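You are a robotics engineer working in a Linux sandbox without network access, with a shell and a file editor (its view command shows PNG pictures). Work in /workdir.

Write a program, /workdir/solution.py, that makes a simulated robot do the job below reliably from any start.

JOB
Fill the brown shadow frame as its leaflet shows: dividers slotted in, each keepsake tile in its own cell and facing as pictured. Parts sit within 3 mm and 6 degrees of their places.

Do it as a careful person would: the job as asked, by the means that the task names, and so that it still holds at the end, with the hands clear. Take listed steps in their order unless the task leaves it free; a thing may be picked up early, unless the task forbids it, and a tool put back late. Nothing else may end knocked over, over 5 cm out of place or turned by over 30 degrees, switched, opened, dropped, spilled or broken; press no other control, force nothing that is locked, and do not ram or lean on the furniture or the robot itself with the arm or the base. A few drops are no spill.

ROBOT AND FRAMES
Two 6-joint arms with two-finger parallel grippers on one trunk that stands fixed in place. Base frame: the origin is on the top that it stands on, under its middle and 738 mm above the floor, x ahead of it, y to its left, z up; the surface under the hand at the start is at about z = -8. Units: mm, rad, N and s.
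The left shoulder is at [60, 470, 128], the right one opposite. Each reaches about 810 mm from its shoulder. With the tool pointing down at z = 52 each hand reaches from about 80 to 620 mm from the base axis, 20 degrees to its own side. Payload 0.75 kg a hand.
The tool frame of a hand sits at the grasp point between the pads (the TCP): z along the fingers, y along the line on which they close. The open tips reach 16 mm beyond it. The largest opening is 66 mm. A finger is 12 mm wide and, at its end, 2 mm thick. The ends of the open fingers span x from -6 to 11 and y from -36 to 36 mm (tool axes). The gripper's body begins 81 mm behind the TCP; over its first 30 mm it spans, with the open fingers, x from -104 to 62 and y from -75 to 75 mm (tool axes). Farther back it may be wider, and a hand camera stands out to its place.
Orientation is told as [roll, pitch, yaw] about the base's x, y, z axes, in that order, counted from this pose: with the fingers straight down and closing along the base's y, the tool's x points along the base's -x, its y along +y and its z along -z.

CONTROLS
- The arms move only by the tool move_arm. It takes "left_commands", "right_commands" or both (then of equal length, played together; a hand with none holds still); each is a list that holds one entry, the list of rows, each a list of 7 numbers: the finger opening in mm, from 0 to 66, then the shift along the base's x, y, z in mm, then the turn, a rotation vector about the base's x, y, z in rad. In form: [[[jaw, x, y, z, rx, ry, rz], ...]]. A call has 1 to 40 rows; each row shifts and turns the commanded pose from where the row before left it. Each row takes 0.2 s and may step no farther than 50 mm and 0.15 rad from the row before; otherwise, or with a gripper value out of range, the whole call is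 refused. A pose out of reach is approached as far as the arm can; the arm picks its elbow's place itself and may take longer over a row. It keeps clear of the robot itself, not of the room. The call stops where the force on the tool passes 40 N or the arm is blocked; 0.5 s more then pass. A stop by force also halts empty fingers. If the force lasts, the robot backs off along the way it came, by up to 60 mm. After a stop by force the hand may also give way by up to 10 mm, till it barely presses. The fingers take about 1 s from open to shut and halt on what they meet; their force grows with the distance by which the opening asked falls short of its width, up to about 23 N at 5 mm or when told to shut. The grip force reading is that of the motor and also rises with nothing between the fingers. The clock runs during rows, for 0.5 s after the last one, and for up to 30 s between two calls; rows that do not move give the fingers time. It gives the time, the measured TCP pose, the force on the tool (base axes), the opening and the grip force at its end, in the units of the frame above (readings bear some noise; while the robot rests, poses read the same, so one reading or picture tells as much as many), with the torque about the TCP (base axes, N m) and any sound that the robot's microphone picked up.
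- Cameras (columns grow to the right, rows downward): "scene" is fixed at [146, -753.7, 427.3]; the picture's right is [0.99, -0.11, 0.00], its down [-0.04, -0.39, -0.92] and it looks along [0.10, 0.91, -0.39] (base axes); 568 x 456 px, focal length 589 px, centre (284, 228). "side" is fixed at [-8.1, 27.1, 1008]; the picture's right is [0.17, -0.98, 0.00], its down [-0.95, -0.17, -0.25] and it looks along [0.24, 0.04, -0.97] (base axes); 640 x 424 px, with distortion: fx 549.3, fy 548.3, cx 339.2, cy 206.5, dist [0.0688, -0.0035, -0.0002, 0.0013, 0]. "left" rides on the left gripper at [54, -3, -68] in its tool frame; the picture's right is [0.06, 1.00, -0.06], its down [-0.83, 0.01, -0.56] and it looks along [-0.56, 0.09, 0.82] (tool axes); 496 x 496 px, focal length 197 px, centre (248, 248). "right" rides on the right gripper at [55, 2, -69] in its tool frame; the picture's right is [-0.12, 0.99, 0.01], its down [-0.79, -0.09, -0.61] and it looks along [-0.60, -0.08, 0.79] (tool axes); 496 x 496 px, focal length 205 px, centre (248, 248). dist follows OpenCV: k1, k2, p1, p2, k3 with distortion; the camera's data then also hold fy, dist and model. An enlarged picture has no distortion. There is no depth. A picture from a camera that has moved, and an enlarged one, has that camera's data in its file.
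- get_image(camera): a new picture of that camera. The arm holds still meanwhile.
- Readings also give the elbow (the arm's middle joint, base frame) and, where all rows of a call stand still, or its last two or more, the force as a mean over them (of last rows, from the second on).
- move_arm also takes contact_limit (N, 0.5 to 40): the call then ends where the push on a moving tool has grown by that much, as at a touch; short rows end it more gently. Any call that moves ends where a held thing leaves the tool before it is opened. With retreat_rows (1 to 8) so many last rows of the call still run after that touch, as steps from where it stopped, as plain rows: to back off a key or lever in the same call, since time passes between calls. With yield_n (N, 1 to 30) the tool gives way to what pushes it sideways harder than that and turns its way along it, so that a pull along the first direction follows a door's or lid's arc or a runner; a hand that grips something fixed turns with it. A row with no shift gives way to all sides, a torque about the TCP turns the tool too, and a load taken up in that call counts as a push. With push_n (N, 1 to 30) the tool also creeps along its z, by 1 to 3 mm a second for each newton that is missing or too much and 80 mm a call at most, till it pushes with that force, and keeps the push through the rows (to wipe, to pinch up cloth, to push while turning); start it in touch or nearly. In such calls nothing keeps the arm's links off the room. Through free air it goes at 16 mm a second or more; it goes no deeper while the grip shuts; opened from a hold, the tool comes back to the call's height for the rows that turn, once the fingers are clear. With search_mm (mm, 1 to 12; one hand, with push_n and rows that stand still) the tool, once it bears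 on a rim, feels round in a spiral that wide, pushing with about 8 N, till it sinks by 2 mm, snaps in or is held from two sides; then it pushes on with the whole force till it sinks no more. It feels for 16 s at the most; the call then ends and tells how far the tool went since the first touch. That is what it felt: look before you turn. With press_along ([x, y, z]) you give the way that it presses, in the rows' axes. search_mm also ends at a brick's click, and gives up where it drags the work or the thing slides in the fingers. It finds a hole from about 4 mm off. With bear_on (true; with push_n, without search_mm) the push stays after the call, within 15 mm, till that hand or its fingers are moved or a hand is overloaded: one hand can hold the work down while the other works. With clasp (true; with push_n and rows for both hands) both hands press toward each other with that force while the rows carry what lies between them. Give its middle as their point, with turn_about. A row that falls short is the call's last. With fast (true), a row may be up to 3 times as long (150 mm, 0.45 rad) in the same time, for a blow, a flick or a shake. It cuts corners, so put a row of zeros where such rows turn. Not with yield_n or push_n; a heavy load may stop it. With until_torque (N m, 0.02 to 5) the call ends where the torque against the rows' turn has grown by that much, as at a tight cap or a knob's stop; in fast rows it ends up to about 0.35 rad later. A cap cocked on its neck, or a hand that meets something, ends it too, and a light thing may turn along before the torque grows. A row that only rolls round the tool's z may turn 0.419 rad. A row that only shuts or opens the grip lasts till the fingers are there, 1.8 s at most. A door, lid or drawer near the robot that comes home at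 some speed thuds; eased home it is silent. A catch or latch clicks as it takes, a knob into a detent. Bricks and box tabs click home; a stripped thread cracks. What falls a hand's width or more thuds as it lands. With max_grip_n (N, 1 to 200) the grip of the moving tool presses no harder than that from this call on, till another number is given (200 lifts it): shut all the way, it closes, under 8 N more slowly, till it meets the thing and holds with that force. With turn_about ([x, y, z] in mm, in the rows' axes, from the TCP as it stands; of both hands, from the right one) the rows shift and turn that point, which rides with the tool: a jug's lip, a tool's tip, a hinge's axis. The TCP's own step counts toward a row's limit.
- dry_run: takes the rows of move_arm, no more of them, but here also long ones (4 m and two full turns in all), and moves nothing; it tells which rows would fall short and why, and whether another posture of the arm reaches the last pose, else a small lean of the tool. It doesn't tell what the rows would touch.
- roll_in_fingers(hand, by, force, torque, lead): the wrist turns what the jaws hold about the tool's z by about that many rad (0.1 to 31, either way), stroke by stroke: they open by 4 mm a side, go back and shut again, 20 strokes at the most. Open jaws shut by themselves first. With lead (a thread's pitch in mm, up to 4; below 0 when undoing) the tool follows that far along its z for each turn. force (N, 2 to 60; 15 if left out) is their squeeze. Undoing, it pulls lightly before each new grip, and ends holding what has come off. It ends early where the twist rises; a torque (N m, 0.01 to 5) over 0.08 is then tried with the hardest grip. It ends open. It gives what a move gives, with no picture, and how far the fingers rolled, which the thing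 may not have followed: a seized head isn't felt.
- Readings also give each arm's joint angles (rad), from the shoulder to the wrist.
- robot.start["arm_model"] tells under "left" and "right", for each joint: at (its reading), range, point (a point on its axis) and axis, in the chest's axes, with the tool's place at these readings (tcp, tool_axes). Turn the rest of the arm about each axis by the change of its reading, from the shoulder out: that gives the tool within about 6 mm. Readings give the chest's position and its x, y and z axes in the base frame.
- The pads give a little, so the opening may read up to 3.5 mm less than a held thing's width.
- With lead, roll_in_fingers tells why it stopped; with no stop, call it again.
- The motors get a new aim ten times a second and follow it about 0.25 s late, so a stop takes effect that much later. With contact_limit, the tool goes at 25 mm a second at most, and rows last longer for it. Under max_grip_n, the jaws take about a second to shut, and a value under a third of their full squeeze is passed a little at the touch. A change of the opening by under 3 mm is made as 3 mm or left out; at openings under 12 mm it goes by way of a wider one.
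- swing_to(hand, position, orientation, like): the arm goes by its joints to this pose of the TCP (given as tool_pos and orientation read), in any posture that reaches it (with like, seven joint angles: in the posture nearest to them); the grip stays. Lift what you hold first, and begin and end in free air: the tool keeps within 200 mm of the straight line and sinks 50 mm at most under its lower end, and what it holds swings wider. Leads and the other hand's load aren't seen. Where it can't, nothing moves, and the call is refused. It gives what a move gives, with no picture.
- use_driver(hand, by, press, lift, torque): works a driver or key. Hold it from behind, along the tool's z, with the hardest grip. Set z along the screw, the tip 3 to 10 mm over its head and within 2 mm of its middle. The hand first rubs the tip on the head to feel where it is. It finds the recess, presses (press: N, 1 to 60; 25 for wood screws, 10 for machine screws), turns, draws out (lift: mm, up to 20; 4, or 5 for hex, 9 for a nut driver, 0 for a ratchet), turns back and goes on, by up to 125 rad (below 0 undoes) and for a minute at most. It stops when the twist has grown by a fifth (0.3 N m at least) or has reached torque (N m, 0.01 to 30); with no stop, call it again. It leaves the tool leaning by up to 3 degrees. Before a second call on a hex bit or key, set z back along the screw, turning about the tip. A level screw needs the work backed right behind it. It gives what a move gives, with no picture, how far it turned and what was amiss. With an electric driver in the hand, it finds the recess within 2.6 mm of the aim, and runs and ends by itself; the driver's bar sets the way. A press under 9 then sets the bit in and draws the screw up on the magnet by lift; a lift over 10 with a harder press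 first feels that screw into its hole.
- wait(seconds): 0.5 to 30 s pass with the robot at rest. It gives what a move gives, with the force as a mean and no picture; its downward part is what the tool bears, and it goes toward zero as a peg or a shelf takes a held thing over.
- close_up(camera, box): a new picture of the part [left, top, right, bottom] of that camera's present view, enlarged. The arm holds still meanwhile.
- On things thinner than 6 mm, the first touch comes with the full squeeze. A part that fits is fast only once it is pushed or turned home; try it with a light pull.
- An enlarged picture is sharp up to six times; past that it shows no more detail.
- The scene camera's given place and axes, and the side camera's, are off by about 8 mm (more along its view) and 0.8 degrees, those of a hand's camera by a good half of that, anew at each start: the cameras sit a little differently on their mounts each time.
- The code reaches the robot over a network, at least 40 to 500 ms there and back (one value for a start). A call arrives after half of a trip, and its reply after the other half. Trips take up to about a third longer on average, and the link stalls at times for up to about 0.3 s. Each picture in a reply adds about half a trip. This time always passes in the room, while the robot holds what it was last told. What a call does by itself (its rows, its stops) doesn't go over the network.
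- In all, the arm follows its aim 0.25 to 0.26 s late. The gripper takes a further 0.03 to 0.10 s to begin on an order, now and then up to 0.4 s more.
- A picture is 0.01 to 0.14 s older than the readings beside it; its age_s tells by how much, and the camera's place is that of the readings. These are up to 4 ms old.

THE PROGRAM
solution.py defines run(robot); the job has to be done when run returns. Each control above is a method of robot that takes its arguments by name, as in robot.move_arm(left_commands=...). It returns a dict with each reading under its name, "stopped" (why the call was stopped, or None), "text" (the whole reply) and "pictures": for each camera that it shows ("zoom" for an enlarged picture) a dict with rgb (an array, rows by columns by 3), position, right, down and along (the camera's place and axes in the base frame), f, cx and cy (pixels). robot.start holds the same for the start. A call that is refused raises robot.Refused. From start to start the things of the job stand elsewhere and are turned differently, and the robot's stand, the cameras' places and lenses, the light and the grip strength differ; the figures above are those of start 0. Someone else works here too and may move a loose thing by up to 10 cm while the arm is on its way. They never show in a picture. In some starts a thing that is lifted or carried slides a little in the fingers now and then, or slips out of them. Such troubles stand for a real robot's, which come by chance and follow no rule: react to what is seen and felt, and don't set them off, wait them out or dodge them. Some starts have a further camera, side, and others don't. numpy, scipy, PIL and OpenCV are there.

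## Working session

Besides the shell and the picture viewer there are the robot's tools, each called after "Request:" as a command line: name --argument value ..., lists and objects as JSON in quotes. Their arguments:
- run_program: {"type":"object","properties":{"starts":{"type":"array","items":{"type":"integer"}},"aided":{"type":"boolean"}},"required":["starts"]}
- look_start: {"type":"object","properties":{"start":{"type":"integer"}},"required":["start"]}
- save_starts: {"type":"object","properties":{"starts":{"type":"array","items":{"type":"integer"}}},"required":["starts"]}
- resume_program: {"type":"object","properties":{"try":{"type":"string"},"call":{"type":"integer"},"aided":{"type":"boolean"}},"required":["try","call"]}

Start 0 reads:
time: 0.0
left_tool_pos: [357.1, 324.9, 260.7]
left_orientation: [0.009, 0.019, 0.002]
left_force: [0.2, -0.5, -0.1]
left_torque: [0.0, 0.02, 0.03]
left_opening: 66.1
left_gripper_force: 0.1
left_joint angles: [0.454, -0.077, 0.0, 1.553, 0.0, 1.688, 0.456]
left_elbow: [92.1, 454.1, 432.0]
right_tool_pos: [285.1, -31.8, 228.4]
right_orientation: [-0.019, 0.012, 0.01]
right_force: [0.2, -0.5, 0.2]
right_torque: [-0.04, 0.01, -0.01]
right_opening: 66.1
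right_gripper_force: 0.1
right_joint angles: [1.096, 0.546, 0.0, 0.773, 0.002, 1.847, 1.086]
right_elbow: [155.1, -285.8, 353.1]
chest position: [0.0, 0.1, 128.0]
chest axes: [[1.0, 0.0004, 0.0], [-0.0004, 1.0, 0.0], [0.0, 0.0, 1.0]]
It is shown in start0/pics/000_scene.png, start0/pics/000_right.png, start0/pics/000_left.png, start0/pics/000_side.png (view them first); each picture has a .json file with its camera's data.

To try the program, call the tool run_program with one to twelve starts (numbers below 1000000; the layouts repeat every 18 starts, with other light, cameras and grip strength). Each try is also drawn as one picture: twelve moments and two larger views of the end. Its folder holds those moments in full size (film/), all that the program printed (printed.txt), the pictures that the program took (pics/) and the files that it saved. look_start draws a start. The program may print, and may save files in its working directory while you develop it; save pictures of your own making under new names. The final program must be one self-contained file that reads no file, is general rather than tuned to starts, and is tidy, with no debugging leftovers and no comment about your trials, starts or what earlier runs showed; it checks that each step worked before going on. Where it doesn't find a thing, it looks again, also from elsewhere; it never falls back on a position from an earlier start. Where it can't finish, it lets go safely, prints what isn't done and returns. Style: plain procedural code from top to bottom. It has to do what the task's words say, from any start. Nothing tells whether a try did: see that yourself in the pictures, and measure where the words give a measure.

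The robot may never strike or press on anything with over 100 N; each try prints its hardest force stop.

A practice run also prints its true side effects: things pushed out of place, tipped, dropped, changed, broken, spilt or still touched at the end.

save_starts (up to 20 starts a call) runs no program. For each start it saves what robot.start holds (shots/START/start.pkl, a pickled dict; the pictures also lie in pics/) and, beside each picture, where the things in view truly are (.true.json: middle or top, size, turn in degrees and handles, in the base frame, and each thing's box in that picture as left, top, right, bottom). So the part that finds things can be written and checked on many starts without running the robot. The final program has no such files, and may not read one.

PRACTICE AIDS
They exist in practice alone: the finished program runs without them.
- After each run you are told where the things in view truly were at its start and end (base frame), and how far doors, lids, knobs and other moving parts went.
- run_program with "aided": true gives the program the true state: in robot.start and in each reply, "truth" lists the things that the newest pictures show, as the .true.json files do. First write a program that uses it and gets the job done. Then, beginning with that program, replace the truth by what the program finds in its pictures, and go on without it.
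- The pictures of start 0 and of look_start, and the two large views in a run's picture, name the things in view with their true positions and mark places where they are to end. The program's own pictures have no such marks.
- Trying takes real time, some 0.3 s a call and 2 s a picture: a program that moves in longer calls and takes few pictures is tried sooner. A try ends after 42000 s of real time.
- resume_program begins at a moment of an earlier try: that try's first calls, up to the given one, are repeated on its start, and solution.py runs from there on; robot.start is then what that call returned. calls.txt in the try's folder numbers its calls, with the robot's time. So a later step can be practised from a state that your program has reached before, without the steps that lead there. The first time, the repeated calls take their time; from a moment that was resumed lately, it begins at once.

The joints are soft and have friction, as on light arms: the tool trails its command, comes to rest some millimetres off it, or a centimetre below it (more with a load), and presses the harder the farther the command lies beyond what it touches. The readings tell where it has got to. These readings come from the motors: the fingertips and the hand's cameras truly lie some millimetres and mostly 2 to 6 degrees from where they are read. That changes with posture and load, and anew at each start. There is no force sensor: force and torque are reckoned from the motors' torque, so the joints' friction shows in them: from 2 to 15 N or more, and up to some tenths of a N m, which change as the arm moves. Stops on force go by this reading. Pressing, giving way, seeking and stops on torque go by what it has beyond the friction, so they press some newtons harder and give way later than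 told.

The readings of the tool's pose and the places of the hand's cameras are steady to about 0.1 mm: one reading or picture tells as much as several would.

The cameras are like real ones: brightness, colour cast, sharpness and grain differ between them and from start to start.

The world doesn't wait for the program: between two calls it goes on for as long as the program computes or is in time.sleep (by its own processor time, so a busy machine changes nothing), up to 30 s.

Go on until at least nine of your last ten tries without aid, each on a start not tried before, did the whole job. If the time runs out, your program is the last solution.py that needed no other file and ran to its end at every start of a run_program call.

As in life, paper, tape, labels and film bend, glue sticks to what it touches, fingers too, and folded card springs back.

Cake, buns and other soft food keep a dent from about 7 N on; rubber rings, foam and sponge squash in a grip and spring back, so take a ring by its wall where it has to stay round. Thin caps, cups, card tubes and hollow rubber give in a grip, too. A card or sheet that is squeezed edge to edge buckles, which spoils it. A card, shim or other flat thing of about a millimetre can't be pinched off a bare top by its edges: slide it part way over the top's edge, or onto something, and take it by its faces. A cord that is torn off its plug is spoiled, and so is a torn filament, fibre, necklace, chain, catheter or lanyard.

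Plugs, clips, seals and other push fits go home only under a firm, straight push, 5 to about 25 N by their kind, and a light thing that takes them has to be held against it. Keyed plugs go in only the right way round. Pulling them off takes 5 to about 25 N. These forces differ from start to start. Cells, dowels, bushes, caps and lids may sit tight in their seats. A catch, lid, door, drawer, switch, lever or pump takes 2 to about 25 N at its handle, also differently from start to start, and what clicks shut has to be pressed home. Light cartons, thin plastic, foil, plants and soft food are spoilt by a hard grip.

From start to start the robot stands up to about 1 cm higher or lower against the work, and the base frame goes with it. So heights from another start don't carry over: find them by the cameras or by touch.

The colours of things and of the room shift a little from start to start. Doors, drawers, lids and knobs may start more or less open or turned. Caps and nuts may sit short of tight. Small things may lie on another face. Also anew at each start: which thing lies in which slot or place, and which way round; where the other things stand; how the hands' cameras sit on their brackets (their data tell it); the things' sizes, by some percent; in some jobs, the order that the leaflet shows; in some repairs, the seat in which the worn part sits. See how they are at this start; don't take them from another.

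```bash
cd /workdir; ls -laR . | head -50; cat start0/pics/*.json; nproc; free -g; python3 -c "import cv2, numpy, scipy; print(cv2.__version__, numpy.__version__, scipy.__version__)"
```

```text
.:
total 16
drwxr-xr-x  4 agent agent 4096 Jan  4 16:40 .
drwxr-xr-x 22 root  root  4096 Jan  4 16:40 ..
drwxr-xr-x  2 agent agent 4096 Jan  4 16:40 pics
drwxr-xr-x  3 agent agent 4096 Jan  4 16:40 start0

./pics:
total 8
drwxr-xr-x 2 agent agent 4096 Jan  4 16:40 .
drwxr-xr-x 4 agent agent 4096 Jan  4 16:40 ..

./start0:
total 12
drwxr-xr-x 3 agent agent 4096 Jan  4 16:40 .
drwxr-xr-x 4 agent agent 4096 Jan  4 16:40 ..
drwxr-xr-x 2 agent agent 4096 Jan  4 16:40 pics

./start0/pics:
total 1476
drwxr-xr-x 2 agent agent   4096 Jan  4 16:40 .
drwxr-xr-x 3 agent agent   4096 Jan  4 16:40 ..
-rw-r--r-- 1 agent agent    194 Jan  1  1970 000_left.json
-rw-r--r-- 1 agent agent 284013 Jan  1  1970 000_left.png
-rw-r--r-- 1 agent agent    195 Jan  1  1970 000_right.json
-rw-r--r-- 1 agent agent 325581 Jan  1  1970 000_right.png
-rw-r--r-- 1 agent agent    196 Jan  1  1970 000_scene.json
-rw-r--r-- 1 agent agent 432626 Jan  1  1970 000_scene.png
-rw-r--r-- 1 agent agent    272 Jan  1  1970 000_side.json
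-rw-r--r-- 1 agent agent 434580 Jan  1  1970 000_side.png
{"position": [303.1, 322.0, 328.6], "right": [-0.0594, 0.9955, 0.0735], "down": [0.8358, 0.0092, 0.5491], "along": [0.5459, 0.094, -0.8326], "f": 196.7, "cx": 248.0, "cy": 248.0, "age_s": 0.026}{"position": [230.9, -29.3, 298.5], "right": [0.11, 0.9935, -0.0295], "down": [0.7978, -0.0705, 0.5988], "along": [0.5928, -0.0893, -0.8004], "f": 205.0, "cx": 248.0, "cy": 248.0, "age_s": 0.036}{"position": [146.0, -753.7, 427.3], "right": [0.9935, -0.1137, 0.0], "down": [-0.0444, -0.3882, -0.9205], "along": [0.1047, 0.9145, -0.3908], "f": 588.6, "cx": 284.0, "cy": 228.0, "age_s": 0.022}{"position": [-8.1, 27.1, 1008.0], "right": [0.1744, -0.9847, 0.0], "down": [-0.9539, -0.169, -0.2482], "along": [0.2444, 0.0433, -0.9687], "f": 549.3, "cx": 339.2, "cy": 206.5, "fy": 548.3, "dist": [0.0688, -0.0035, -0.0002, 0.0013, 0], "model": "radial", "age_s": 0.039}2
               total        used        free      shared  buff/cache   available
Mem:               3           0           3           0           0           3
Swap:              0           0           0
4.12.0 2.3.5 1.16.1
```

View /workdir/start0/pics/000_scene.png

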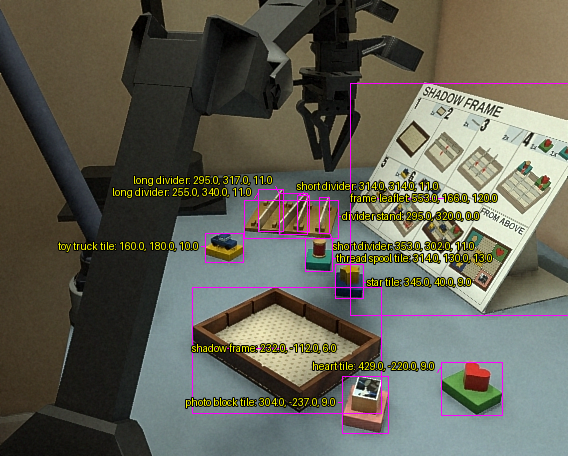

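View /workdir/start0/pics/000_right.png

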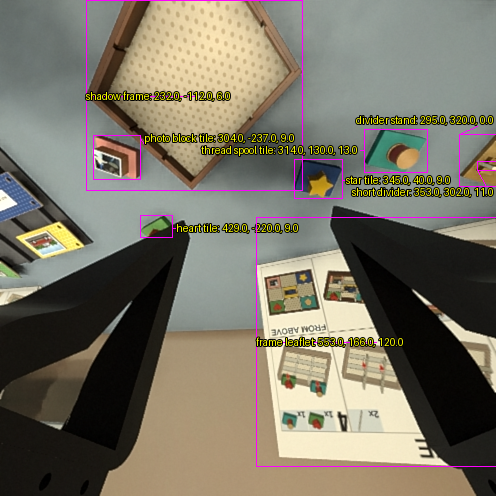

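View /workdir/start0/pics/000_left.png

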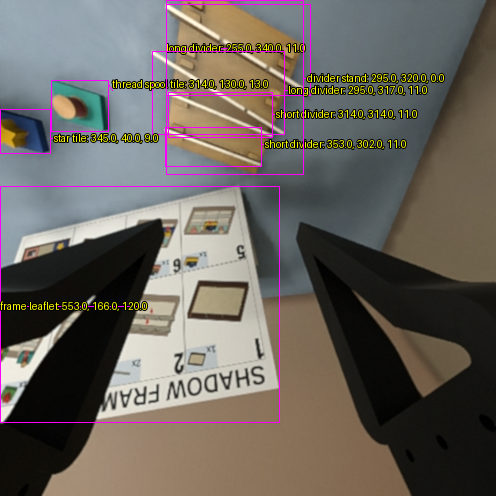

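View /workdir/start0/pics/000_side.png

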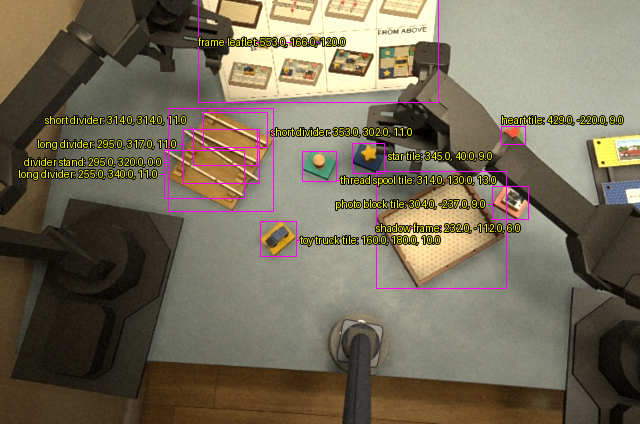

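Request:
save_starts --starts '[0,1,2,3,4,5,6,7,8,9,10,11,12,13,14,15,16,17]'

```text
shots/0: start.pkl, pics/000_scene.true.json, pics/000_right.true.json, pics/000_left.true.json, pics/000_side.true.json
shots/1: start.pkl, pics/000_scene.true.json, pics/000_right.true.json, pics/000_left.true.json, pics/000_side.true.json
shots/2: start.pkl, pics/000_scene.true.json, pics/000_right.true.json, pics/000_left.true.json, pics/000_side.true.json
shots/3: start.pkl, pics/000_scene.true.json, pics/000_right.true.json, pics/000_left.true.json, pics/000_side.true.json
shots/4: start.pkl, pics/000_scene.true.json, pics/000_right.true.json, pics/000_left.true.json, pics/000_side.true.json
shots/5: start.pkl, pics/000_scene.true.json, pics/000_right.true.json, pics/000_left.true.json, pics/000_side.true.json
shots/6: start.pkl, pics/000_scene.true.json, pics/000_right.true.json, pics/000_left.true.json, pics/000_side.true.json
shots/7: start.pkl, pics/000_scene.true.json, pics/000_right.true.json, pics/000_left.true.json, pics/000_side.true.json
shots/8: start.pkl, pics/000_scene.true.json, pics/000_right.true.json, pics/000_left.true.json, pics/000_side.true.json
shots/9: start.pkl, pics/000_scene.true.json, pics/000_right.true.json, pics/000_left.true.json, pics/000_side.true.json
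shots/10: start.pkl, pics/000_scene.true.json, pics/000_right.true.json, pics/000_left.true.json, pics/000_side.true.json
shots/11: start.pkl, pics/000_scene.true.json, pics/000_right.true.json, pics/000_left.true.json, pics/000_side.true.json
shots/12: start.pkl, pics/000_scene.true.json, pics/000_right.true.json, pics/000_left.true.json, pics/000_side.true.json
shots/13: start.pkl, pics/000_scene.true.json, pics/000_right.true.json, pics/000_left.true.json, pics/000_side.true.json
shots/14: start.pkl, pics/000_scene.true.json, pics/000_right.true.json, pics/000_left.true.json, pics/000_side.true.json
shots/15: start.pkl, pics/000_scene.true.json, pics/000_right.true.json, pics/000_left.true.json, pics/000_side.true.json
shots/16: start.pkl, pics/000_scene.true.json, pics/000_right.true.json, pics/000_left.true.json, pics/000_side.true.json
shots/17: start.pkl, pics/000_scene.true.json, pics/000_right.true.json, pics/000_left.true.json, pics/000_side.true.json
```

```bash
cd /workdir; ls shots/1/pics; cat shots/0/pics/000_side.true.json; echo; python3 -c "
import pickle
d=pickle.load(open('shots/0/start.pkl','rb'))
for k,v in d.items():
    if k=='pictures':
        for c,p in v.items(): print(c,{a:(b.shape if a=='rgb' else b) for a,b in p.items()})
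    else: print(k,':',v)
"
```

```text
000_left.json
000_left.png
000_left.true.json
000_right.json
000_right.png
000_right.true.json
000_scene.json
000_scene.png
000_scene.true.json
000_side.json
000_side.png
000_side.true.json
{"time_s": 0.0, "things": [{"name": "shadow frame", "centre": [232.0, -112.0, 6.0], "size": [184.0, 148.0, 27.0], "yaw": 130.0, "tilt": 0, "foot_top_z": [-8.0, 19.0], "box": [376, 171, 506, 288]}, {"name": "long divider", "centre": [255.0, 340.0, 11.0], "size": [173.0, 3.0, 22.0], "yaw": -110.0, "tilt": 0, "foot_top_z": [0.0, 22.0], "box": [164, 150, 244, 198]}, {"name": "short divider", "centre": [314.0, 314.0, 11.0], "size": [137.0, 3.0, 22.0], "yaw": 73.0, "tilt": 0, "foot_top_z": [0.0, 22.0], "box": [193, 129, 257, 165]}, {"name": "long divider", "centre": [295.0, 317.0, 11.0], "size": [173.0, 3.0, 22.0], "yaw": -114.0, "tilt": 0, "foot_top_z": [0.0, 22.0], "box": [183, 129, 259, 183]}, {"name": "short divider", "centre": [353.0, 302.0, 11.0], "size": [137.0, 3.0, 22.0], "yaw": 73.0, "tilt": 0, "foot_top_z": [0.0, 22.0], "box": [203, 112, 267, 147]}, {"name": "toy truck tile", "centre": [160.0, 180.0, 10.0], "size": [53.0, 41.0, 36.0], "yaw": 142.0, "tilt": 0, "foot_top_z": [-8.0, 28.0], "box": [260, 221, 296, 256]}, {"name": "thread spool tile", "centre": [314.0, 130.0, 13.0], "size": [53.0, 41.0, 41.0], "yaw": 77.0, "tilt": 0, "foot_top_z": [-8.0, 33.0], "box": [302, 151, 336, 181]}, {"name": "heart tile", "centre": [429.0, -220.0, 9.0], "size": [53.0, 41.0, 34.0], "yaw": -64.0, "tilt": 0, "foot_top_z": [-8.0, 26.0], "box": [501, 126, 525, 144]}, {"name": "star tile", "centre": [345.0, 40.0, 9.0], "size": [53.0, 41.0, 34.0], "yaw": 77.0, "tilt": 0, "foot_top_z": [-8.0, 26.0], "box": [352, 143, 384, 173]}, {"name": "photo block tile", "centre":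 [304.0, -237.0, 9.0], "size": [53.0, 41.0, 34.0], "yaw": 66.0, "tilt": 0, "foot_top_z": [-8.0, 26.0], "box": [492, 186, 528, 219]}, {"name": "divider stand", "centre": [295.0, 320.0, 0.0], "size": [140.0, 160.0, 16.0], "yaw": -107.0, "tilt": 0, "foot_top_z": [-8.0, 8.0], "box": [168, 108, 273, 211]}, {"name": "frame leaflet", "centre": [553.0, 166.0, 120.0], "size": [403.0, 185.0, 255.0], "yaw": -75.0, "tilt": 0, "foot_top_z": [-8.0, 247.0], "box": [198, -16, 438, 102]}]}
stopped : None
text : time: 0.0
left_tool_pos: [357.1, 324.9, 260.7]
left_orientation: [0.009, 0.019, 0.002]
left_force: [0.2, -0.5, -0.1]
left_torque: [0.0, 0.02, 0.03]
left_opening: 66.1
left_gripper_force: 0.1
left_joint angles: [0.454, -0.077, 0.0, 1.553, 0.0, 1.688, 0.456]
left_elbow: [92.1, 454.1, 432.0]
right_tool_pos: [285.1, -31.8, 228.4]
right_orientation: [-0.019, 0.012, 0.01]
right_force: [0.2, -0.5, 0.2]
right_torque: [-0.04, 0.01, -0.01]
right_opening: 66.1
right_gripper_force: 0.1
right_joint angles: [1.096, 0.546, 0.0, 0.773, 0.002, 1.847, 1.086]
right_elbow: [155.1, -285.8, 353.1]
chest position: [0.0, 0.1, 128.0]
chest axes: [[1.0, 0.0004, 0.0], [-0.0004, 1.0, 0.0], [0.0, 0.0, 1.0]]
time : 0.0
left_tool_pos : [357.1, 324.9, 260.7]
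left_orientation : [0.009, 0.019, 0.002]
left_force : [0.2, -0.5, -0.1]
left_torque : [0.0, 0.02, 0.03]
left_opening : 66.1
left_gripper_force : 0.1
left_joint angles : [0.454, -0.077, 0.0, 1.553, 0.0, 1.688, 0.456]
left_elbow : [92.1, 454.1, 432.0]
right_tool_pos : [285.1, -31.8, 228.4]
right_orientation : [-0.019, 0.012, 0.01]
right_force : [0.2, -0.5, 0.2]
right_torque : [-0.04, 0.01, -0.01]
right_opening : 66.1
right_gripper_force : 0.1
right_joint angles : [1.096, 0.546, 0.0, 0.773, 0.002, 1.847, 1.086]
right_elbow : [155.1, -285.8, 353.1]
chest position : [0.0, 0.1, 128.0]
chest axes : [[1.0, 0.0004, 0.0], [-0.0004, 1.0, 0.0], [0.0, 0.0, 1.0]]
scene {'position': array([ 146. , -753.7,  427.3]), 'right': array([ 0.9935, -0.1137,  0.    ]), 'down': array([-0.0444, -0.3882, -0.9205]), 'along': array([ 0.1047,  0.9145, -0.3908]), 'f': 588.6, 'cx': 284.0, 'cy': 228.0, 'age_s': 0.022, 'rgb': (456, 568, 3)}
right {'position': array([230.9, -29.3, 298.5]), 'right': array([ 0.11  ,  0.9935, -0.0295]), 'down': array([ 0.7978, -0.0705,  0.5988]), 'along': array([ 0.5928, -0.0893, -0.8004]), 'f': 205.0, 'cx': 248.0, 'cy': 248.0, 'age_s': 0.036, 'rgb': (496, 496, 3)}
left {'position': array([303.1, 322. , 328.6]), 'right': array([-0.0594,  0.9955,  0.0735]), 'down': array([0.8358, 0.0092, 0.5491]), 'along': array([ 0.5459,  0.094 , -0.8326]), 'f': 196.7, 'cx': 248.0, 'cy': 248.0, 'age_s': 0.026, 'rgb': (496, 496, 3)}
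side {'position': array([  -8.1,   27.1, 1008. ]), 'right': array([ 0.1744, -0.9847,  0.    ]), 'down': array([-0.9539, -0.169 , -0.2482]), 'along': array([ 0.2444,  0.0433, -0.9687]), 'f': 549.3, 'cx': 339.2, 'cy': 206.5, 'fy': 548.3, 'dist': array([ 0.0688, -0.0035, -0.0002,  0.0013,  0.    ]), 'model': 'radial', 'age_s': 0.039, 'rgb': (424, 640, 3)}
arm_model : {'left': {'at': [0.45448, -0.07732, 0.0, 1.55282, 0.00035, 1.68791, 0.45588], 'range': [[-3.05433, 3.05433], [-1.81514, 1.22173], [0.0, 0.0], [0.03491, 3.10669], [-3.05433, 3.05433], [-1.8326, 2.19911], [-3.05433, 3.05433]], 'point': [[60.0, 470.0, -48.0], [60.0, 470.0, 0.0], [60.0, 470.0, 0.0], [92.5, 454.1, 303.7], [271.4, 366.7, 322.8], [360.8, 323.0, 332.3], [358.8, 324.0, 227.6]], 'axis': [[0.0, 0.0, -1.0], [0.439, 0.8985, 0.0], [0.0, 0.0, 0.0], [0.439, 0.8985, 0.0], [-0.8944, 0.437, -0.0952], [0.439, 0.8985, -0.0003], [0.0196, -0.0093, 0.9998]], 'slides': [False, False, False, False, False, False, False], 'tcp': [357.0, 324.9, 132.6], 'tool_axes': [[-0.9998, -0.0022, 0.0188], [-0.002, 1.0, 0.0093], [-0.0188, 0.0093, -0.9998]]}, 'right': {'at': [1.09537, 0.54629, 0.0, 0.77318, 0.00244, 1.84603, 1.08507], 'range': [[-3.05433, 3.05433], [-1.81514, 1.22173], [0.0, 0.0], [0.03491, 3.10669], [-3.05433, 3.05433], [-1.8326, 2.19911], [-3.05433, 3.05433]], 'point': [[60.0, -470.0, -48.0], [60.0, -470.0, 0.0], [60.0, -470.0, 0.0], [154.6, -286.2, 225.4], [243.3, -114.0, 275.2], [287.6, -27.9, 300.1], [286.3, -30.0, 195.3]], 'axis': [[0.0, 0.0, 1.0], [-0.8891, 0.4577, 0.0], [0.0, 0.0, 0.0], [-0.8891, 0.4577, 0.0], [0.4434, 0.8611, 0.2487], [-0.8894, 0.4572, 0.0023], [-0.013, -0.0202, -0.9997]], 'slides': [False, False, False, False, False, False, False], 'tcp': [285.1, -31.9, 100.4], 'tool_axes': [[-0.9999, -0.01, 0.0124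], [-0.0103, 0.9997, -0.0201], [-0.0122, -0.0202, -0.9997]]}}
```

```bash
cd /workdir; mkdir -p v; cat > mont.py <<'E'
import pickle,numpy as np,cv2,sys
def mont(ims,cols,name,scale=1):
    h=max(i.shape[0] for i in ims);w=max(i.shape[1] for i in ims)
    rows=(len(ims)+cols-1)//cols
    M=np.zeros((rows*h,cols*w,3),np.uint8)
    for k,i in enumerate(ims):
        if i.ndim==2: i=np.dstack([i]*3)
        M[k//cols*h:k//cols*h+i.shape[0],k%cols*w:k%cols*w+i.shape[1]]=i
    if scale!=1: M=cv2.resize(M,None,fx=scale,fy=scale,interpolation=cv2.INTER_AREA if scale<1 else cv2.INTER_CUBIC)
    cv2.imwrite(name,M[:,:,::-1])
if __name__=='__main__':
  for cam in ['side','scene']:
    ims=[]
    for s in range(18):
        d=pickle.load(open(f'shots/{s}/start.pkl','rb'))
        if cam in d['pictures']:
            p=d['pictures'][cam]
            im=p['rgb'].copy(); cv2.putText(im,str(s),(5,25),0,1,(255,255,0),2); ims.append(im)
            print(s,cam,im.shape,p['position'],p['along'],p['f'],p.get('dist'))
    mont(ims[:9],3,f'v/{cam}A.png');mont(ims[9:],3,f'v/{cam}B.png')
E
python3 mont.py
```

```text
0 side (424, 640, 3) [  -8.1   27.1 1008. ] [ 0.2444  0.0433 -0.9687] 549.3 [ 0.0688 -0.0035 -0.0002  0.0013  0.    ]
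1 side (424, 640, 3) [ 391.6 -160.4  998.5] [-0.1569  0.1898 -0.9692] 405.3 [ 0.0575 -0.0256  0.0001 -0.0001  0.    ]
2 side (424, 640, 3) [ 114.2 -125.2 1411.6] [ 0.0814  0.0696 -0.9942] 570.0 [ 0.0805 -0.0097  0.0005 -0.0012  0.    ]
3 side (424, 640, 3) [ 106.7   87.2 1019.2] [ 0.1883  0.0013 -0.9821] 575.7 [ 0.0366 -0.0108  0.0009 -0.0007  0.    ]
4 side (424, 640, 3) [ -78.2 -252.8 1377.4] [ 0.2157  0.1597 -0.9633] 586.2 [ 0.0439 -0.0203 -0.0009 -0.0001  0.    ]
5 side (424, 640, 3) [-148.4  131.9 1027.3] [ 0.3625 -0.1268 -0.9233] 518.0 [ 0.0799 -0.0157  0.0004  0.0002  0.    ]
6 side (424, 640, 3) [ -74.2   36.2 1002.1] [ 0.2077 -0.0223 -0.9779] 570.0 [ 0.0727 -0.0217 -0.0025  0.0013  0.    ]
7 side (424, 640, 3) [-253.7  103.3 1377.3] [ 0.3006 -0.0818 -0.9502] 564.4 [ 0.0098  0.0044 -0.0018  0.0003  0.    ]
8 side (424, 640, 3) [ 158.9  -86.2 1058.5] [ 0.1857  0.0622 -0.9806] 336.8 [ 0.0676 -0.0161  0.0001  0.0003  0.    ]
9 side (424, 640, 3) [ -12.6  269.5 1006.5] [ 0.166  -0.2588 -0.9516] 526.3 [ 0.0246 -0.0281 -0.002  -0.0021  0.    ]
10 side (424, 640, 3) [-100.7 -130.8 1064.6] [ 0.1404  0.1249 -0.9822] 350.8 [ 0.0446 -0.0062  0.0008 -0.0009  0.    ]
11 side (424, 640, 3) [ 488.2  -45.2 1380.9] [-0.2096  0.0405 -0.977 ] 570.0 [ 0.0749 -0.0251  0.0001  0.002   0.    ]
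12 side (424, 640, 3) [ -99.8   -7.4 1003.6] [ 0.2816 -0.0861 -0.9557] 494.0 [ 0.0335 -0.0023  0.0007  0.0001  0.    ]
13 side (424, 640, 3) [ -17.3  -11.5 1066.2] [ 0.1818  0.0581 -0.9816] 429.5 [ 0.0825 -0.0298  0.0014 -0.0004  0.    ]
14 side (424, 640, 3) [  32.8  159.3 1056.5] [ 0.1942 -0.0254 -0.9806] 433.4 [ 0.0619 -0.0057 -0.0012 -0.0001  0.    ]
15 side (424, 640, 3) [-20.6 -11.6 981.8] [ 0.2726  0.152  -0.95  ] 436.0 [ 0.082  -0.0376 -0.0006 -0.0016  0.    ]
16 side (424, 640, 3) [-268.6  336.6  839.9] [ 0.4491 -0.2628 -0.8539] 477.9 [ 0.0747 -0.0192  0.0007  0.0001  0.    ]
17 side (424, 640, 3) [-176.6   33.5  943.5] [ 0.4127 -0.0355 -0.9102] 558.8 [ 0.0535 -0.013   0.0015  0.0005  0.    ]
0 scene (456, 568, 3) [ 146.  -753.7  427.3] [ 0.1047  0.9145 -0.3908] 588.6 None
1 scene (456, 568, 3) [ 224.1 -807.6  438. ] [ 0.0396  0.9156 -0.4002] 559.0 None
2 scene (456, 568, 3) [ 174.7 -873.9  432.9] [ 0.0786  0.9127 -0.401 ] 584.3 None
3 scene (456, 568, 3) [-255.3 -561.2  409.2] [ 0.6268  0.7068 -0.3279] 626.4 None
4 scene (456, 568, 3) [ 670.6 -720.2  456. ] [-0.5731  0.6881 -0.445 ] 558.8 None
5 scene (456, 568, 3) [ -880.5 -1224.    445.6] [ 0.6723  0.7185 -0.1783] 626.4 None
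6 scene (456, 568, 3) [ 234.3 -828.4  343.5] [-0.0453  0.9481 -0.3147] 626.4 None
7 scene (456, 568, 3) [ 731.8 -671.7  380.9] [-0.6456  0.6849 -0.3378] 565.0 None
8 scene (456, 568, 3) [  81.7 -895.6  406.7] [ 0.1786  0.9168 -0.3571] 606.5 None
9 scene (456, 568, 3) [ 596.6 -813.9  321.4] [-0.3641  0.8955 -0.2561] 603.3 None
10 scene (456, 568, 3) [ 460.7 -835.3  389.5] [-0.4452  0.8129 -0.3755] 521.4 None
11 scene (456, 568, 3) [-85.9   1.8 644.7] [ 0.5255  0.013  -0.8507] 235.4 None
12 scene (456, 568, 3) [ 406.7 -827.3  435.2] [-0.3213  0.851  -0.4153] 503.3 None
13 scene (456, 568, 3) [ -397.3 -1030.8   646.1] [ 0.5301  0.7457 -0.4038] 626.4 None
14 scene (456, 568, 3) [-257.8 -736.9  554.6] [ 0.5416  0.7143 -0.4432] 449.4 None
15 scene (456, 568, 3) [ 808.6 -910.7  411.1] [-0.5162  0.8174 -0.2559] 626.4 None
16 scene (456, 568, 3) [ 476.9 -718.7  351.4] [-0.3852  0.8729 -0.2995] 583.0 None
17 scene (456, 568, 3) [ 621.3 -631.   382.7] [-0.5866  0.7328 -0.3449] 613.1 None
```

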